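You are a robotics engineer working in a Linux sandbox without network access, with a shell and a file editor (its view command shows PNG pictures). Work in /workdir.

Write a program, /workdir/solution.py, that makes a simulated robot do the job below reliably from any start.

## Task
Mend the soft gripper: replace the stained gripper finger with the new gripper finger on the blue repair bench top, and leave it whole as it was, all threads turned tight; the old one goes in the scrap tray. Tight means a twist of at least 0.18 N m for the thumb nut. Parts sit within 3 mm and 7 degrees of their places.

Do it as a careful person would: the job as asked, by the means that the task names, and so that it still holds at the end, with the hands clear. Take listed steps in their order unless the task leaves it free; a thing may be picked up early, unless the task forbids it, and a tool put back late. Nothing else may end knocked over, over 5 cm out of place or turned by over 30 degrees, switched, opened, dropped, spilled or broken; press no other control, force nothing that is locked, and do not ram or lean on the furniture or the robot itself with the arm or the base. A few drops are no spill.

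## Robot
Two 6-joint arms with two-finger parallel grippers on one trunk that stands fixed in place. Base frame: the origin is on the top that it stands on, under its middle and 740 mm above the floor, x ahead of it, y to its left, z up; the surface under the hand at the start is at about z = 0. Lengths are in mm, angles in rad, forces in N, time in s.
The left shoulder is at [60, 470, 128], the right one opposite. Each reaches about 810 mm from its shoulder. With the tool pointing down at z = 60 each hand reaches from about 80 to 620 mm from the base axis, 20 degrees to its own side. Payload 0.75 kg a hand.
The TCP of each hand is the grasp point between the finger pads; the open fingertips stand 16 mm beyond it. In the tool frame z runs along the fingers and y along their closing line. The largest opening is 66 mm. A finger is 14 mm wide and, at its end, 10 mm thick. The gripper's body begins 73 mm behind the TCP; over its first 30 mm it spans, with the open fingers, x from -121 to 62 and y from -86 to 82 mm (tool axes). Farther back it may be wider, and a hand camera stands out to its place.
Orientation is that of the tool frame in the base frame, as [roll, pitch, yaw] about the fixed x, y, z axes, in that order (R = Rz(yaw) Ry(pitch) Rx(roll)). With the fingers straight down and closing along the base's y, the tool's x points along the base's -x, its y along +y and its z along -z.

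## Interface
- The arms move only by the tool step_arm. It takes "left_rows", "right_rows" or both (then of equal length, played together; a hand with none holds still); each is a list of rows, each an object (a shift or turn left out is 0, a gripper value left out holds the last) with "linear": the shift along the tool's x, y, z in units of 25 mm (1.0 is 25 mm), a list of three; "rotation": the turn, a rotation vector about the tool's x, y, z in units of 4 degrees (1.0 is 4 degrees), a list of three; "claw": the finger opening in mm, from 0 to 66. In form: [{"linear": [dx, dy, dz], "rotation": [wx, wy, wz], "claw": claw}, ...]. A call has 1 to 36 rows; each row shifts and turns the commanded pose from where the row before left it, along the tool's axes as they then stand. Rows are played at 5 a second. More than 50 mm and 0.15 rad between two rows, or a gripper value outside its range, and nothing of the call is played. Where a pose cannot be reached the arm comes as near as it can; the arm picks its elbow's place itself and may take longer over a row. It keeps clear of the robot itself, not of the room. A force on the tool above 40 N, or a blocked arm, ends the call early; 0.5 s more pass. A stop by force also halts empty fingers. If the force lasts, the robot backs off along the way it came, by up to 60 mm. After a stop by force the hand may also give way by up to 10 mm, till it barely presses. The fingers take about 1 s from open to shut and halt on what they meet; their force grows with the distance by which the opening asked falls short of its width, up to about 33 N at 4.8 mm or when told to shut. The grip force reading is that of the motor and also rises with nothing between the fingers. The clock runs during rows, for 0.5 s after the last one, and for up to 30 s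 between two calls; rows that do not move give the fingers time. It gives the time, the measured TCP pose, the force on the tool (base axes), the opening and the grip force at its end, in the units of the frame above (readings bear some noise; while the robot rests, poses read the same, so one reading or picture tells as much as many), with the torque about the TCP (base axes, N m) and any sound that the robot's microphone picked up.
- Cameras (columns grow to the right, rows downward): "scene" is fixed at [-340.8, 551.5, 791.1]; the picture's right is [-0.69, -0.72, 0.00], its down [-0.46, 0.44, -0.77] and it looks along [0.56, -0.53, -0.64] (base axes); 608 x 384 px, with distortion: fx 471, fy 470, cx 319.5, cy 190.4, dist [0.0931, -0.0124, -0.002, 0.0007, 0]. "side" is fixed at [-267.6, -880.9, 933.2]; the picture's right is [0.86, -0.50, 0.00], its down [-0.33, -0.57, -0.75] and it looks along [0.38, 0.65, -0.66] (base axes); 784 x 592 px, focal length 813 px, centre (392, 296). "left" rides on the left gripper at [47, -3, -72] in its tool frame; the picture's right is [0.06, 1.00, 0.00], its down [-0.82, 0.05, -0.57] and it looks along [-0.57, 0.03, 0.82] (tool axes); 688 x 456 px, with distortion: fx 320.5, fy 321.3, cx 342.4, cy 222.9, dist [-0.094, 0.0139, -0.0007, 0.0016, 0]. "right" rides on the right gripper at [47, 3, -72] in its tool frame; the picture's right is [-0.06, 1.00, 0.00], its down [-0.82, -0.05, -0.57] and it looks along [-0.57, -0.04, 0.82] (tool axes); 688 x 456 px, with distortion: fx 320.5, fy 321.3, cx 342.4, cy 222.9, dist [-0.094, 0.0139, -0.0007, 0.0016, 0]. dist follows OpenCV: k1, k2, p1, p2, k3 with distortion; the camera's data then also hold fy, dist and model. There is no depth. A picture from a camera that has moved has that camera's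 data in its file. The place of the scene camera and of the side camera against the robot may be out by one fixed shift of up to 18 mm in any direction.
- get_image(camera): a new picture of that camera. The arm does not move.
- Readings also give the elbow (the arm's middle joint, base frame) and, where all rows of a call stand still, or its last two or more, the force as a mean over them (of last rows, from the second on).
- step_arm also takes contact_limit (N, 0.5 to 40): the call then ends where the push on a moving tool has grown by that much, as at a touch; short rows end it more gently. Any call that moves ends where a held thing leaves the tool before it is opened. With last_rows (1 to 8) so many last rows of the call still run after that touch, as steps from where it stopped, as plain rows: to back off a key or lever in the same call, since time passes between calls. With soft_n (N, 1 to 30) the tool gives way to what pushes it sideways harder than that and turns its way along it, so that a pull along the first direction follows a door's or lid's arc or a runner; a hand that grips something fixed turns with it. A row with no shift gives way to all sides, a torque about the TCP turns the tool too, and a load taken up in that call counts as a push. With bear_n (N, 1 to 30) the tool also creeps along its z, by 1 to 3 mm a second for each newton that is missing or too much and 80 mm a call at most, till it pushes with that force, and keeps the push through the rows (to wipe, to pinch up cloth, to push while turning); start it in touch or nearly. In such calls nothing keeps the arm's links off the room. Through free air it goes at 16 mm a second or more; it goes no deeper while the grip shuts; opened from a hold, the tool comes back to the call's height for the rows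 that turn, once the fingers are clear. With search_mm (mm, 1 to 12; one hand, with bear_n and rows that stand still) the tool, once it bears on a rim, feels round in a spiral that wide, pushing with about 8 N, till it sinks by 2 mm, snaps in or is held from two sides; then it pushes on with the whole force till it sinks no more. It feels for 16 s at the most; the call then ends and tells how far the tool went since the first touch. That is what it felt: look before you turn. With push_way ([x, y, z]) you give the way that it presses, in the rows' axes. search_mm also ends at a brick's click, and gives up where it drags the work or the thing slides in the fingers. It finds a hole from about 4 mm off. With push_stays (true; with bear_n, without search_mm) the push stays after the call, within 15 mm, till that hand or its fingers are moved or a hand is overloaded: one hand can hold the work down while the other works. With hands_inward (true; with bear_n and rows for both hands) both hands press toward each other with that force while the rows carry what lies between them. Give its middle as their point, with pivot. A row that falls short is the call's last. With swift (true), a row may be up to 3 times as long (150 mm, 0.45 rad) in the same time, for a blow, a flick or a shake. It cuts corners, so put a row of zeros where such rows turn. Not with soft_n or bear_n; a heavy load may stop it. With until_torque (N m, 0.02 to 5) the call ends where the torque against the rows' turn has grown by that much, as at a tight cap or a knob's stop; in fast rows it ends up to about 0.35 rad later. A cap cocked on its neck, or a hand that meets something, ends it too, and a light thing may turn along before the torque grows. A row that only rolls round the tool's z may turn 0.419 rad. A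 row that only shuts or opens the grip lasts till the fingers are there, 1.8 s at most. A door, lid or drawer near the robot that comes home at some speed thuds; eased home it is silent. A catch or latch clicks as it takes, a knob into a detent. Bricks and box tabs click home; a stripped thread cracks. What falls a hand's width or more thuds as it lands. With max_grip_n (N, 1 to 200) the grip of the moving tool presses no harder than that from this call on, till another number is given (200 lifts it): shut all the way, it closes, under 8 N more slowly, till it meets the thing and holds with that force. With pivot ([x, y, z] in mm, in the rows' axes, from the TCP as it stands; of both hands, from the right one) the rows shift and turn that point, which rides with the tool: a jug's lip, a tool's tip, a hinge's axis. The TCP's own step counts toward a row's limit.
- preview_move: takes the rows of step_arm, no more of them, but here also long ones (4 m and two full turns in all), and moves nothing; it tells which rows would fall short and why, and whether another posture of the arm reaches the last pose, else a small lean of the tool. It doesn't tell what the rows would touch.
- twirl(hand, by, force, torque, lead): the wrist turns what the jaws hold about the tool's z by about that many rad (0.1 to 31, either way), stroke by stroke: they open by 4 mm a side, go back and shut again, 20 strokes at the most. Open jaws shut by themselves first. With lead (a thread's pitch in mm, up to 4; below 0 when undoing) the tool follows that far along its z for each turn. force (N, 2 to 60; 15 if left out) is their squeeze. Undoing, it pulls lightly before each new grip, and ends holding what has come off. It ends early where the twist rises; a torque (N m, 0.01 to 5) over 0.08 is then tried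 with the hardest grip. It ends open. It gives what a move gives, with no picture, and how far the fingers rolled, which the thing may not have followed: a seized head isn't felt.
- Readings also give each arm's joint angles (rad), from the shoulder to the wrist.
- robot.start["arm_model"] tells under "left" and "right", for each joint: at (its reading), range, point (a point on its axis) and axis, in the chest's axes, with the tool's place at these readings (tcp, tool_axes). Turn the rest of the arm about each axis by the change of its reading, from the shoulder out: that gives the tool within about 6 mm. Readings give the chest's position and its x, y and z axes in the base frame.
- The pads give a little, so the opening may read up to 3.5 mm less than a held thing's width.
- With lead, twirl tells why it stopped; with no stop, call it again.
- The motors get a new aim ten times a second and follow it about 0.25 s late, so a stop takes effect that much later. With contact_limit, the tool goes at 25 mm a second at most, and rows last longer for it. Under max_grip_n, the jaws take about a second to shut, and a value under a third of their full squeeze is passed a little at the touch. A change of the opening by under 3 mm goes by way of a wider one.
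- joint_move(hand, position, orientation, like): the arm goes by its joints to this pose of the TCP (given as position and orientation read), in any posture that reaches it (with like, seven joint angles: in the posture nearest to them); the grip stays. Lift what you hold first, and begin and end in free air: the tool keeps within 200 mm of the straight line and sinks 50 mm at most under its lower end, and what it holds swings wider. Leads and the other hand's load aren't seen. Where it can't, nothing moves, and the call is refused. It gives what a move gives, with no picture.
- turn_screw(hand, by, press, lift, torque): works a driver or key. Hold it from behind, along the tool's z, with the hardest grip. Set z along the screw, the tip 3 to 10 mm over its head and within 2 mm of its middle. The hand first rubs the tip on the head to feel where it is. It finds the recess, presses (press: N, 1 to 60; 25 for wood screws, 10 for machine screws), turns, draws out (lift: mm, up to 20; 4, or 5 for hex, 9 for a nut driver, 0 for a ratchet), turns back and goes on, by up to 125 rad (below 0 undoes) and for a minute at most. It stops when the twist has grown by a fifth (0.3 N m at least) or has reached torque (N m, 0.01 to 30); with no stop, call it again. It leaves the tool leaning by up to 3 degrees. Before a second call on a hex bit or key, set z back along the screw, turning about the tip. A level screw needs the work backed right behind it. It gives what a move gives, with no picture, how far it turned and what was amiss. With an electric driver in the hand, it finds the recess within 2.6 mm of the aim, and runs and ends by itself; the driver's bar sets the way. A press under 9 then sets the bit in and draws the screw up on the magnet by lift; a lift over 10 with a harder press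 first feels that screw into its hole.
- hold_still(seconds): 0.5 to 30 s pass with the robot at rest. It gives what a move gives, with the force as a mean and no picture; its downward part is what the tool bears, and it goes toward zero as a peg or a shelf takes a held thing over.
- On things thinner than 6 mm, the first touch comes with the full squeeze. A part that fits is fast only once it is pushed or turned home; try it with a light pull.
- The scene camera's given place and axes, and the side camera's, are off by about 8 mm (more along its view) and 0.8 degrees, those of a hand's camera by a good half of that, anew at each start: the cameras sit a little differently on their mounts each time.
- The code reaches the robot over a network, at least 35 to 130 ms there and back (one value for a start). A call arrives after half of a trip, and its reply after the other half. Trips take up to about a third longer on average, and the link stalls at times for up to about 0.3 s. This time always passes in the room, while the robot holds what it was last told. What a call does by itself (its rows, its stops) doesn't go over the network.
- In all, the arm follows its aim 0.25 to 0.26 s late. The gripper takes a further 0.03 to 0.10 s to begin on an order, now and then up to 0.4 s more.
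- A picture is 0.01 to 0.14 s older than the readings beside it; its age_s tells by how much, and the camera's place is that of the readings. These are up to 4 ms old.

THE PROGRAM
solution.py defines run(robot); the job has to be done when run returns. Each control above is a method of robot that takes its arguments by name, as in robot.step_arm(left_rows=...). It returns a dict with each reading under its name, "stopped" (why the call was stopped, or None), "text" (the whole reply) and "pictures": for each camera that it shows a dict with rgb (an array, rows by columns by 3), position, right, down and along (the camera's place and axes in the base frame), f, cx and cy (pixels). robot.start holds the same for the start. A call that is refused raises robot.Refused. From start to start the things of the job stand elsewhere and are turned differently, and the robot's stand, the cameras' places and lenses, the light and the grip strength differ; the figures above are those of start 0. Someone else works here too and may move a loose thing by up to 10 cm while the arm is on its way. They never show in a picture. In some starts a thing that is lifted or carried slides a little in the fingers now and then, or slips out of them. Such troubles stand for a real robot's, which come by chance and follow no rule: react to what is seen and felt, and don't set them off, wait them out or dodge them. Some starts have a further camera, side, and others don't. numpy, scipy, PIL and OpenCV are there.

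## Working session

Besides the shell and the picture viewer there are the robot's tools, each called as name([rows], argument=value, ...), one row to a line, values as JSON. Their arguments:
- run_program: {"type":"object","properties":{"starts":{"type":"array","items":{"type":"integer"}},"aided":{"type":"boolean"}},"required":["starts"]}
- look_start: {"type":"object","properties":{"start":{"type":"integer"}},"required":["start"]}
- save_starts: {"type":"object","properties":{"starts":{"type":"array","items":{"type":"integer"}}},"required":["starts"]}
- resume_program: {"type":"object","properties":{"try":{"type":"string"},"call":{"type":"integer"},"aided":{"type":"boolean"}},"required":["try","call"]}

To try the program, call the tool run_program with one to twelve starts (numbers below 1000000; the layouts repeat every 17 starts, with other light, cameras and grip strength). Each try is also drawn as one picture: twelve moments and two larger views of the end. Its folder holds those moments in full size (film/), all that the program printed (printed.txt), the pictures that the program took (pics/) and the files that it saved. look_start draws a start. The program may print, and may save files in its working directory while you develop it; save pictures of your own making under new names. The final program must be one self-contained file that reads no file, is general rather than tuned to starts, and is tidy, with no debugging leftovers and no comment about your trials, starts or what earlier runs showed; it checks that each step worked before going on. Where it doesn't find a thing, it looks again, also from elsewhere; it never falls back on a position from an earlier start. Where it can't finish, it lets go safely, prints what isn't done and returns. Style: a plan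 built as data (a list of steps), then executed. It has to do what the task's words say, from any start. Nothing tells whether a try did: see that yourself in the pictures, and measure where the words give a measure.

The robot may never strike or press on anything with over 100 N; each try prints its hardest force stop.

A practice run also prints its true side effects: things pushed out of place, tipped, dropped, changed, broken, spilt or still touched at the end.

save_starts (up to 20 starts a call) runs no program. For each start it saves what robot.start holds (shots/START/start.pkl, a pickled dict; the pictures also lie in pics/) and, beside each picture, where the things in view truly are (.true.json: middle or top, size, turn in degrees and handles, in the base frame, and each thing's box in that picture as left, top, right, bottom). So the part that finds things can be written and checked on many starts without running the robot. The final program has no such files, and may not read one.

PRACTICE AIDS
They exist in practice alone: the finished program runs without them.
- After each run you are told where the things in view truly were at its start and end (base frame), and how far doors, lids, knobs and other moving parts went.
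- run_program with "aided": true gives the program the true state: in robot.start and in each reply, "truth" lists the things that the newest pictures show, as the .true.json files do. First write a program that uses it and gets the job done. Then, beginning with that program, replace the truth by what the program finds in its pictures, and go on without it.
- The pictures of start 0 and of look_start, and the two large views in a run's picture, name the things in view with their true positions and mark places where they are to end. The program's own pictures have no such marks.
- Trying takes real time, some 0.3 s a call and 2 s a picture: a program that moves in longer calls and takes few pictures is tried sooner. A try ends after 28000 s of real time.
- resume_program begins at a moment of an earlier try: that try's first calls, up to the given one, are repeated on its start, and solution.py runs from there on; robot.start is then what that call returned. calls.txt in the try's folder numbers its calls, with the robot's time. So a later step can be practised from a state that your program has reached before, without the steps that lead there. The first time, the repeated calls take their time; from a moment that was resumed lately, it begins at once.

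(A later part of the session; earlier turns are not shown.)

```bash
cd /workdir && sed -n 331,640p src/60_job.py; cat src/70_plan.py
```

```text
            if hand.is_at(goal, np.inf, np.inf, 20):
                legs = legs[1:]
        for leg in legs:
            height = self.passing_height(hand, hand.way(hand.pose, leg, 20))
            hand.rise(height, 7)
            hand.go(leg.at_height(max(height, leg.p[2])), 10, 9, degrees=4)
            self.check_hold(hand)
        hand.go(goal, 10, 9, 15, 4)

    def standing(self, hand, spot, yaw, obstacles):
        """The tool's pose, with that heading, that sets the load down at a spot as upright as the hand allows."""
        thing = hand.load
        tool = downward([0, 0, 0], yaw) @ Pose(thing.levelling(thing.hold)[0])
        tool = tool.moved([*spot[:2], 0] - tool(thing.hold(thing.middle)))
        return tool.raised(obstacles.lift_over(tool(self.bulk(hand)), 0))

    def put_down(self, hand, spots, yaws, room):
        """Sets the load down at the best of these spots and headings, with that much room round it if possible."""
        thing, obstacles, bulk = hand.load, self.obstacles(hand.load), self.bulk(hand)

        def option(rank, spot, yaw):
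            tool = self.standing(hand, spot, yaw, obstacles)
            cramped = max(0, room - obstacles.clearance(tool(bulk))) if room else 0
            return rank + 5 * cramped + abs(hand.twist(tool) - hand.twist(hand.pose)) / 30, tool, spot, yaw

        options = [option(rank, spot, yaw) for rank, spot in enumerate(spots) for yaw in yaws]
        tool, spot, yaw = self.choose(hand, options)
        with self.trying(tool):
            self.carry(hand, tool.raised(22))
            self.check_hold(hand, hand.look())
            if not hand.is_at(tool := self.standing(hand, spot, yaw, obstacles), 12, 40, 8):
                self.carry(hand, tool.raised(22))
            hand.lower(tool, 2)
            self.check_hold(hand)
            if thing.hold_is_seen and hand.pose.p[2] > tool.p[2] + 10 + slope(-tool.R[:, 2]) / 4:
                raise Trouble(f"something is in the way of the {thing.name}")
        self.let_go(hand)

    def put_aside(self, hand):
        sign = np.sign(hand.shoulder[1])
        spots = [self.base([x, sign * y, 0]) for y in (165, 220) for x in SET_ASIDE[hand.side]]
        self.put_down(hand, spots, hand.pose.yaw + 180 + np.arange(0, 360, 30), 25)

    def let_go(self, hand):
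        thing = hand.load
        thing.place, thing.hold, hand.load = hand.pose @ thing.hold, None, None
        hand.set_jaws(hand.opening + 20)
        if abs(hand.pose.R[2, 1]) > 0.5:
            hand.go(hand.pose.backed(45), stride=8)
        hand.rise()

    # ---- at the stud

    def on_stud(self, hand, height):
        """The tool's pose that has the load on the stud's axis, with its underside at that height."""
        thing = hand.load
        tool = self.stud.raised(height) @ thing.hold.inverse
        if thing.is_round:
            tool = tool.turned_about(self.stud.p, [0, 0, self.working_yaw(hand, thing, self.stud.p) + 180 - tool.yaw])
        return tool

    def line_up(self, hand):
        """Brings the load's hole just over the stud."""
        self.carry(hand, self.on_stud(hand, STUD_TOP + 20))
        for _ in range(2):
            self.check_hold(hand, self.sight(hand))
            if not hand.load.is_well_held:
                raise Trouble(f"the {hand.load.name} has slid in the jaws")
            if hand.is_at(self.on_stud(hand, STUD_TOP + 14), 7, 16, 3):
                break
            hand.go(self.on_stud(hand, STUD_TOP + 14), 2, 6, 8)

    def enter(self, hand, height):
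        """Lowers the load onto the stud, at most to that height. The soft arm strays on its way down, much the same
        each time: if the load lands beside the stud's axis, the next try aims against that."""
        aim = np.zeros(3)
        for _ in range(3):
            hand.go(self.on_stud(hand, STUD_TOP + 6).moved(aim), 0.9, 4.5, 8)
            hand.lower(self.on_stud(hand, height).moved(aim), 2)
            self.check_hold(hand)
            miss = hand.pose.p - self.on_stud(hand, STUD_TOP).p
            if miss[2] < -2.2 or norm(miss[:2]) < 1.1:
                return
            aim[:2] -= 0.6 * miss[:2]

    def slide_home(self, hand):
        """Lets the load down the stud onto its seat; where it catches, feels round for the way on."""
        seated = self.on_stud(hand, hand.load.seat)
        self.enter(hand, hand.load.seat)
        for _ in range(6):
            height = hand.pose.p[2]
            if hand.is_at(seated, 4, 2.5, 5):
                return
            if norm((hand.pose.p - seated.p)[:2]) > 4 or height < seated.p[2]:
                break
            hand.lower(seated, 2)
            if hand.pose.p[2] > max(height - 2, seated.p[2] + 2.5):
                hand.bear(6, [{}] * 3, search_mm=3)
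            self.check_hold(hand)
        raise Trouble(f"the {hand.load.name} does not go home")

    def reach_for_nut(self, hand, stud, twist):
        """Brings the open jaws down round the nut on a stud; gives the height of its underside."""
        nut = self.things["nut"]
        hand.set_jaws(nut.width + 20)
        hand.travel(hand.twisted(stud.raised(hand.SAFE_HEIGHT).p, twist))
        seen = self.see_on_stud(hand, stud, nut)
        if not seen:
            raise Trouble("the thumb nut is not seen on the stud")
        tool = hand.twisted(stud.raised(seen.p[2] + GRIP_HEIGHT).p, twist)
        hand.go(tool.raised(18), 1.5, 4, 8)
        hand.lower(tool)
        return seen.p[2]

    def regrip_nut(self, hand, stud, height, twist, grip=200):
        """Opens the jaws, rolls the wrist back, and grips the nut, whose underside is at that height."""
        nut = self.things["nut"]
        hand.set_jaws(nut.width + 12)
        hand.roll(hand.twist(hand.pose) - twist)
        hand.go(hand.twisted(stud.raised(height + GRIP_HEIGHT).p, twist), 2, 2.5, 8)
        hand.set_jaws(0, grip)
        if not hand.grips(nut):
            raise Trouble("the jaws missed the thumb nut")

    def comes_off(self, hand):
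        """Pulls lightly at what the jaws hold; tells whether it rises."""
        height = hand.pose.p[2]
        hand.bear(-4, [{}] * 7)
        return hand.pose.p[2] > height + 1.5

    def unscrew(self, hand, nut):
        try:
            height = self.reach_for_nut(hand, self.stud, -hand.TWIST)
            for _ in range(14):
                self.regrip_nut(hand, self.stud, height, -hand.TWIST)
                if not hand.roll(-2 * hand.TWIST, PITCH):
                    raise Trouble("the thumb nut does not turn")
                height = min(height + 2 * hand.TWIST / 360 * PITCH, STUD_TOP - 2)
                if height > STUD_TOP - 4 and self.comes_off(hand):
                    break
            else:
                raise Trouble("the thumb nut does not come off")
        finally:
            self.stack.remove("nut")
            nut.place = self.stud.raised(nut.seat + 2)
        self.lift(hand, nut, nut.grasp.inverse)

    def tighten_on(self, hand, stud, notches, aim):
        """Turns a nut on by these notches till the twist is up to the aim; the friction in the wrist reads as
        twist too, so the aim lies well above what is asked."""
        nut, torque = self.things["nut"], 0.0
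        if self.reach_for_nut(hand, stud, 30) > nut.seat + 3.5:
            raise Trouble("the thumb nut is not down on the collar")
        self.regrip_nut(hand, stud, nut.seat, 30)
        for notch in notches:
            hand.roll(notch)
            if hand.read("torque")[2] > TIGHT and (torque := hand.torque()) > aim:
                break
        hand.set_jaws(nut.width + 20)
        hand.rise()
        if torque < 1.2 * TIGHT:
            raise Trouble("the thumb nut does not get tight")

    # ---- steps

    def calibrate(self, hand):
        if not hand.calibrate(Picture(self.robot.start["pictures"][hand.side])):
            hand.set_jaws(hand.OPEN)
            if not any(hand.calibrate(self.view(hand, spot)) for spot in SURVEY[hand.side][:2]):
                raise Trouble("the jaws are not recognised in the picture")

    def withdraw(self, hand):
        hand.travel(downward(REST[hand.side]))

    def find_gripper(self, hand):
        for spot in ((220, -20), (220, 90), (220, -140), (320, 0), (140, -60)):
            found = self.recognise_gripper(hand, self.view(hand, spot))
            if found:
                break
        else:
            raise Trouble("the soft gripper is not found")
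        seen = hand.camera @ found
        self.base = level([*seen.p[:2], 0], seen.yaw)
        hand.correct(self.base @ found.inverse @ hand.mount.inverse)
        first_read, first_true = hand.reading.p, hand.pose.p
        hand.travel(downward(self.base.p + [-30, np.sign(hand.shoulder[1]) * 170, VIEW_HEIGHT]))
        self.sight(hand)
        # The way that the hand went between the two pictures tells how the soft gripper is truly turned.
        in_base = self.base.inverse @ hand.pose
        askew = heading(hand.reading.p - first_read) - heading(hand.pose.p - first_true)
        self.base = level(self.base.p, self.base.yaw + askew)
        hand.correct(self.base @ in_base)

    def take_bearings(self, hand):
        for offset in ((0, 0, 180), (-30, 60, 220), (-50, 0, 220)):
            hand.travel(downward(self.base.p + offset))
            if self.correct_pose(hand, hand.look()):
                return
        raise Trouble("the soft gripper is not seen")

    def set_aside(self, hand, thing):
        """Sees that a part lies clear of the others. If it has rolled under the stained finger, it has to wait."""
        if not hand.load and not self.is_fitted(thing):
            if not thing.place:
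                self.find(hand, thing)
            middle = thing.place(thing.middle)
            x, y, z = self.stud.inverse(middle)
            is_covered = "old" in self.stack and -130 < x < -20 and abs(y) < 32 and z < 24
            if is_covered or (z < 24 and self.obstacles(thing).clearance(middle) > 30):
                return
        self.take(hand, thing)
        self.put_aside(hand)
        self.find(hand, thing)

    def lies_in_tray(self, hand, finger):
        tray = self.things["tray"]
        self.find(hand, tray)
        self.find(hand, finger)
        return (abs(tray.place.inverse(finger.place(finger.shape.corners))[:, :2]) < [96, 66]).all()

    def scrap(self, hand, finger):
        tray = self.things["tray"]
        if hand.load or self.is_fitted(finger) or not self.lies_in_tray(hand, finger):
            self.take(hand, finger)
            self.carry(hand, downward([*tray.place.p[:2], 110], self.base.yaw).moved([30, 0, 0]))
            if not self.recognise(hand, hand.look(), tray):
                self.find(hand, tray)
            askew = (hand.pose @ finger.hold).yaw - hand.pose.yaw
            self.put_down(hand, [tray.place.p], tray.place.yaw - askew + np.array([0, 180]), 0)
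            if not self.lies_in_tray(hand, finger):
                raise Trouble("the stained finger is not in the tray")

    def fit(self, hand, thing):
        self.take_well(hand, thing)
        self.line_up(hand)
        self.slide_home(hand)
        self.let_go(hand)
        self.stack.append(self.key_of(thing))
        thing.place = None
        seen = self.see_on_stud(hand, self.stud, thing)
        if not seen or norm(seen.p[:2]) > 2.5 or abs(seen.p[2] - thing.seat) > 4 or abs(seen.yaw) > 6:
            raise Trouble(f"the {thing.name} does not sit in its place")

    def start_thread(self, hand, nut):
        self.take_well(hand, nut)
        for feel_round in (False, True):
            self.line_up(hand)
            self.enter(hand, STUD_TOP - 2)
            if feel_round:
                hand.bear(6, [{}] * 3, search_mm=3)
            hand.bear(4, [{"rotation": [0, 0, 2 * hand.TWIST / 16 / 4]}] * 16, until_torque=0.15)
            self.check_hold(hand)
            if not self.comes_off(hand):
                self.let_go(hand)
                self.stack.append("nut")
                nut.place = None
                return
        raise Trouble("the thread does not take")

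    def run_down(self, hand, nut):
        height = self.reach_for_nut(hand, self.stud, hand.TWIST)
        for _ in range(14):
            self.regrip_nut(hand, self.stud, height, hand.TWIST, 12)
            if not hand.roll(2 * hand.TWIST, PITCH, until_torque=0.1):
                hand.set_jaws(nut.width + 20)
                return hand.rise()
            height = max(height - 2 * hand.TWIST / 360 * PITCH, nut.seat)
        raise Trouble("the thumb nut does not come to a stop")

    def tighten(self, hand):
        self.tighten_on(hand, self.stud, [4] * 40, 1.9 * TIGHT)

    def tighten_other(self, hand):
        stud = self.base @ Pose(p=[0, -self.side * STUD_OFFSET, 0])
        self.tighten_on(hand, stud, self.spare_turn, 1.6 * TIGHT)

    # ---- between tries

    def other(self, hand):
        return self.hands["left" if hand.side == "right" else "right"]

    def make_room(self, hand):
        self.withdraw(self.other(hand))

    def recover(self, hand):
        """After a failed try: notes a lost load, frees the jaws and rises."""
        thing = hand.load
        if thing and not hand.grips(thing):
            print(f"  the {thing.name} is no longer in the jaws")
            thing.lost_at, thing.hold, hand.load = (hand.came_from.p + hand.pose.p) / 2, None, None
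        if hand.load:
            hand.rise(self.passing_height(hand, [hand.pose]), 7)
            self.check_hold(hand, hand.look())
        else:
            if hand.read("grip_force") > 4:
                hand.set_jaws(hand.opening + 12)
            hand.stand_straight()
            hand.set_jaws(hand.OPEN)

    def give_up(self, hand):
        """Sets down what the hand holds, in a clear place or else right below, and gets out of the way."""
        if hand.load:
            with suppress(Trouble):
                self.put_aside(hand)
        if hand.load:
            hand.lower(hand.pose.at_height(GRIP_HEIGHT))
            self.let_go(hand)
        self.withdraw(hand)


# ------------------------------------------------------------------------------------------------ the plan

class Step(NamedTuple):
    what: str
    action: Callable
    hand: str  # the other one takes over if a loose part is out of this one's reach
    thing: str = None
    tries: int = 3


PLAN = [
    Step("find how the right camera sits", Job.calibrate, "right"),
    Step("find how the left camera sits", Job.calibrate, "left"),
    Step("find the soft gripper", Job.find_gripper, "right"),
    Step("find where the left hand truly is", Job.take_bearings, "left"),
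    Step("find the scrap tray", Job.find, "right", "tray"),
    Step("unscrew the thumb nut", Job.take, "right", "nut", 8),
    Step("set the thumb nut aside", Job.set_aside, "right", "nut", 8),
    Step("set the collar aside", Job.set_aside, "right", "collar", 8),
    Step("put the stained finger in the scrap tray", Job.scrap, "right", "old", 10),
    Step("see that the thumb nut is out of the way", Job.set_aside, "right", "nut", 8),
    Step("see that the collar is out of the way", Job.set_aside, "right", "collar", 8),
    Step("fit the new finger", Job.fit, "left", "new", 12),
    Step("put the collar back", Job.fit, "right", "collar", 12),
    Step("start the thumb nut on its thread", Job.start_thread, "right", "nut", 12),
    Step("run the thumb nut down", Job.run_down, "right", "nut"),
    Step("turn the thumb nut tight", Job.tighten, "right"),
    Step("see that the other thumb nut is tight too", Job.tighten_other, "left"),
    Step("see that the stained finger still lies in the tray", Job.scrap, "right", "old", 6),
    Step("move the hands clear", Job.withdraw, "right"),
]


def attempt(job, action, *arguments):
    """Runs an action; gives the trouble that it met, if any."""
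    try:
        action(job, *arguments)
    except (Trouble, job.robot.Refused, ValueError) as trouble:
        print(f"  {trouble}")
        return trouble
    return None


def carry_out(job, step):
    print(step.what)
    hand = next((hand for hand in job.hands.values() if hand.load), job.hands[step.hand])
    things = [job.things[step.thing]] if step.thing else []
    for _ in range(step.tries):
        trouble = attempt(job, Job.make_room, hand) or attempt(job, step.action, hand, *things)
        if not trouble:
            return True
        if attempt(job, Job.recover, hand):
            attempt(job, Job.recover, hand)
        if isinstance(trouble, OutOfReach) and not hand.load:
            hand = job.other(hand)
    attempt(job, Job.give_up, hand)
    return False


def run(robot):
    job = Job(robot)
    for number, step in enumerate(PLAN):
        if not carry_out(job, step):
            print("Not done: " + "; ".join(left.what for left in PLAN[number:]))
            return
    print("Done: the new finger is fitted, both thumb nuts are tight, and the stained finger lies in the scrap tray.")
```

```bash
cd /workdir && cat t34.py; cat ed.py; cat trace.py; cat dev.py | head -80; cat st.sh sum.sh; ls runs | tail -30
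```

```text
exec(open('dev.py').read())
import sys,types,io
M=types.ModuleType('sol'); sys.modules['sol']=M
for c in (Pose,Shape,Thing,Hand,Job): setattr(M,c.__name__,c)
def job_at(run,k):
    u=pickle.Unpickler(open(f'/workdir/runs/{run}/step{k}.pkl','rb')); u.persistent_load=lambda i:None; return u.load()[0]
if __name__=='__main__':
  ims=[]
  for run,tag,calls in (('023_start121',211,(215,218,219,220)),('023_start120',308,(312,315,316,317))):
    L,P=load(run+'/'); job=job_at(run,14); h=job.hands['right']; e0=h.error
    c=[c for c in P if c.tag==tag][0]; h.reply=c.read; eye=h.camera.inverse
    print('before',turn_of(e0.R),e0.p,'stud',job.stud.p)
    for spread in ([0.7]*3+[2.5]*3,[3,3,4,9,9,9],[3,3,4,14,14,9]):
        h.error=e0; h.reply=c.read
        m=c.fit(job.gripper_shape(),eye@job.base,eye@level(h.pose.p),spread,h.own_mask(c))
        h.correct(job.base@m.pose.inverse@h.mount.inverse)
        out=[]
        for n,t,k,r in L:
            if t in calls: h.reply=r; out.append(h.pose.p-job.stud.p)
        print(round(m.share,2),m.count,turn_of(h.error.R),h.error.p,*out)
        h.reply=c.read
        if spread[3] in (2.5,14): ims.append(overlay(c,job.gripper_shape(),m.pose,h.own_mask(c),k=2)[:520,100:1300])
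  sheet(ims,2)
def sub(f,a,b,n=1):
    p='/workdir/src/'+f; s=open(p).read(); assert s.count(a)>=1,('missing',a[:60]); assert n==0 or s.count(a)==n,('count',s.count(a),a[:60]); open(p,'w').write(s.replace(a,b))
H,J,T,V,M,G,PL='40_hand.py','60_job.py','50_things.py','30_vision.py','20_models.py','10_geometry.py','70_plan.py'


# ======== development only
import pickle as _pk, sys as _sys, types as _ty, io as _io
np.set_printoptions(precision=1, suppress=True, linewidth=250)
_print=print; _T=open('trace.txt','w')
def print(*a,**k): _print(*a,**k,file=_T,flush=True)
_M=_ty.ModuleType('sol'); _sys.modules['sol']=_M
for _c in (Pose,Shape,Thing,Hand,Job): _c.__module__='sol'; setattr(_M,_c.__name__,_c)
class _Log:
    def __init__(s,r): s._r=r; s.start=r.start; s.Refused=r.Refused; s.L=[('start','',{},r.start)]; s.n=0; s.t=r.start['time_s']; s.truth=None
    def __getattr__(s,name):
        def f(**k):
            r=getattr(s._r,name)(**k); s.n+=1; s.t=r.get('time_s',s.t)
            if name=='get_image': s.truth=r.get('truth')
            s.L.append((name,s.n,k,r))
            if r.get('stopped'): print('      STOP',s.n,r['stopped'])
            x=[l for l in r['text'].split('\n') if l and not l.startswith(('left_','right_','chest','time_s','left joints','right joints','stopped in',' taken','stops so far','every row is in'))]
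            if x and name!='get_image': print('      TEXT',x)
            return r
        return f
    def save(s): _pk.dump(s.L,open('log.pkl','wb'))
def _P(*a): print('   ',_R.n,f'{_R.t:.0f}s',*a)
def _wrap(cls,name,after):
    f=getattr(cls,name)
    def g(*a,**k):
        r=f(*a,**k); after(r,*a,**k); return r
    setattr(cls,name,g)
def _st(h):
    s=f"F{h.read('force')} Tz{h.read('torque')[2]:.2f} w{h.opening}/{float(h.read('grip_force')):.0f}"
    if h.load and _J.base: w=_J.stud.inverse@h.pose@h.load.hold; s+=f' load@stud{w.p}' if norm(w.p[:2])<20 else ''
    return s
_wrap(Hand,'shift',lambda r,h,g,stride=40,**o:_P('shift' if o.get('contact_limit',99)>20 else 'lower',h.side[0],g.p,'gap',g.p-h.pose.p,turn_of(g.R@h.pose.R.T),_st(h)))
_wrap(Hand,'bear',lambda r,h,f,rows,**o:_P('bear',f,len(rows),o,h.pose.p,_st(h)))
_wrap(Hand,'roll',lambda r,h,d,*a,**o:_P('roll',round(d),o,h.pose.p,'twist',round(h.twist(h.pose)),_st(h)))
_wrap(Hand,'set_jaws',lambda r,h,w,*a:_P('jaws',w,h.pose.p,_st(h)))
_wrap(Hand,'settle',lambda r,h:_P('settle',h.pose.p,_st(h)))
_wrap(Job,'choose_grasp',lambda r,j,h,t,*a:_P('grasp',r[0].p,'yaw',round(wrapped(r[0].yaw-180)),'lean',round(slope(-r[0].R[:,2])),'open',round(r[1]),'room',round(r[2],1)))
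_wrap(Hand,'reaches',lambda r,h,g:r or _P('unreachable',g.p,round(wrapped(g.yaw-180)),round(slope(-g.R[:,2]))))
_wrap(Hand,'torque',lambda r,h:_P('torque',round(r,3)))
_FITS=[]
_wrap(Picture,'fit',lambda r,*a,**k:_FITS.append(f'{r.share:.2f}/{r.count}'))
def _fits():
    s=' '.join(_FITS); _FITS.clear(); return s
def _true(th,near):
    nm={'thumb nut':'thumb nut','collar':'clamp collar','stained finger':'stained gripper finger','new finger':'gripper finger','scrap tray':'scrap tray'}[th.name]
    T=[t for t in _R.truth or [] if t['name']==nm and not(t['centre'][2]>35 and abs(t['centre'][1]-_GOOD[0])<3 and abs(t['centre'][0]-160)<25)]
    return ' true '+str([(t['centre'],t['yaw']+90,t['tilt']) for t in T]) if T else ''
_GOOD=[38]
_wrap(Job,'correct_pose',lambda r,j,h,p:_P('sight',r,_fits(),turn_of(h.error.R),h.error.p))
def _loc(r,j,h,p,t,g,*a):
    if r:
        x=[r(t.middle),round(r.yaw,1),'tilt',round(slope(r.R[:,2]),1)]
        if t is h.load: k=h.pose.inverse@r; x+=['hold',k(t.grasp.p),np.degrees(k.R[:2,2])]
    else: x=['NONE',len(g)]
    _P('locate',t.name,_fits(),*x,_true(t,g))
_wrap(Job,'locate',_loc)
_wrap(Job,'recognise_gripper',lambda r,j,h,p:_P('gripper',_fits(),j.side))
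_co=carry_out
def _save(job,name):
    b=_io.BytesIO(); p=_pk.Pickler(b); p.persistent_id=lambda o:'r' if o is _R else None; p.dump((job,_R.n)); open(name,'wb').write(b.getvalue())
def _load(path):
    u=_pk.Unpickler(open('/workdir/runs/'+path,'rb')); u.persistent_load=lambda i:_R; job,_R.n=u.load(); return job
def carry_out(job,step):
    k=PLAN.index(step); _save(job,f'step{k}.pkl'); print(f'== step {k} call {_R.n} t={_R.t:.0f} ',end='')
    r=_co(job,step)
    if step.action.__name__=='find_gripper' and r: print('    base',job.base.p,job.base.yaw); _GOOD[0]=38 if job.base.p[1]<25 else 88
    return r
_run=run
_ji=Job.__init__
def _init(s,r):
    global _J; _J=s; _ji(s,r)
Job.__init__=_init
RESUME=None; UNTIL=99; EXPERIMENT=None
def run(robot):
    global _R,_J
    _R=_Log(robot)
    try:
        if RESUME:
            _J=_load(f'{RESUME[0]}/step{RESUME[1]}.pkl'); _GOOD[0]=38 if _J.base.p[1]<25 else 88
            if EXPERIMENT: return EXPERIMENT(_J)
            for step in PLAN[RESUME[1]:UNTIL]:
                if not carry_out(_J,step): print('Not done'); return
        elif EXPERIMENT:
            job=Job(_R)
            for step in PLAN[:UNTIL]: assert carry_out(job,step)
            EXPERIMENT(job)
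        else: _run(_R)
    finally:
        _R.save(); L=open('trace.txt').read().split('\n')
        _print('\n'.join([l[:110] for l in L if l.startswith(('  ','Done','Not')) and not l.startswith('   ')][-1:]))
import glob,pickle,time
src=''.join(open(f).read() for f in sorted(glob.glob('/workdir/src/*.py')))
exec(compile(src,'src','exec'))
np.set_printoptions(precision=2, suppress=True, linewidth=200)
def load(run):
    d=glob.glob(f'/workdir/runs/{run}'+('' if run.endswith('/') else '*'))[0]
    L=pickle.load(open(d+'/log.pkl','rb')); out=[]; last=None
    for n,tag,k,r in L:
        if 'left_position' in r: last=r
        if n=='get_image':
            c=Picture(r['pictures'][k['camera']]); c.name=k['camera']; c.read=last; c.tag=tag; c.truth=r.get('truth'); out.append(c)
    return L,out
def overlay(c,shape,pose,mask=None,k=2,im=None,col=(255,0,255)):
    if im is None:
        im=c.rgb.copy()
        if mask is not None: im[mask]=im[mask]*.7+[40,0,0]
        im=cv2.resize(im.astype(np.uint8),None,fx=k,fy=k,interpolation=cv2.INTER_CUBIC)
    P=shape.edges[:,:3]; P=P[~shape.hides(P,pose.inverse.p)]; uv=c.project(pose(P)); uv=uv[c.inside(uv,mask)]
    for u in uv: cv2.circle(im,tuple(np.round(((u+.5)*k-.5)*8).astype(int)),7,col,-1,cv2.LINE_AA,3)
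    return im
def sheet(ims,cols,name='/workdir/v/a.png'):
    ims=[np.uint8(i) for i in ims]; ims=ims+[ims[0]*0]*(-len(ims)%cols)
    cv2.imwrite(name,np.vstack([np.hstack(ims[i:i+cols]) for i in range(0,len(ims),cols)])[...,::-1])
#!/bin/bash
# st.sh RUN STEP [maxlines] [width]: trace of one step
awk -v k="$2" '/^== step/{on=($3==k)} on' /workdir/runs/$1/trace.txt | sed -E 's/ +/ /g; s/\[ /[/g; s/ \]/]/g; s/; the commanded pose is now the measured one//' | cut -c1-${4:-190} | head -${3:-60}
#!/bin/bash
# sum.sh RUN: the troubles of each start, by step
for d in /workdir/runs/$1_*; do echo -n "${d##*start}: "; awk '/^== step/{k=$3; p=0; t=$6} /^  [a-zA-Z]/||/^Not/||/^Done/{ if(!p) printf "[%s] ",k; p=1; s=$0; sub(/^ +/,"",s); gsub(/the |thumb | hand| is| was/,"",s); if(s~/no longer in jaws/) next; if(s~/^INJECT/){s="INJ"}; s=substr(s,1,30); if(s==last){printf "+"} else printf "%s; ",s; last=s} END{print t}' $d/trace.txt; done
021_start2
021_start3
021_start4
021_start5
021_start7
021_start9
022_start100
022_start101
022_start102
022_start103
022_start104
022_start105
022_start106
022_start107
022_start108
022_start109
022_start110
022_start111
023_start112
023_start113
023_start114
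023_start115
023_start116
023_start117
023_start118
023_start119
023_start120
023_start121
023_start122
023_start123
```

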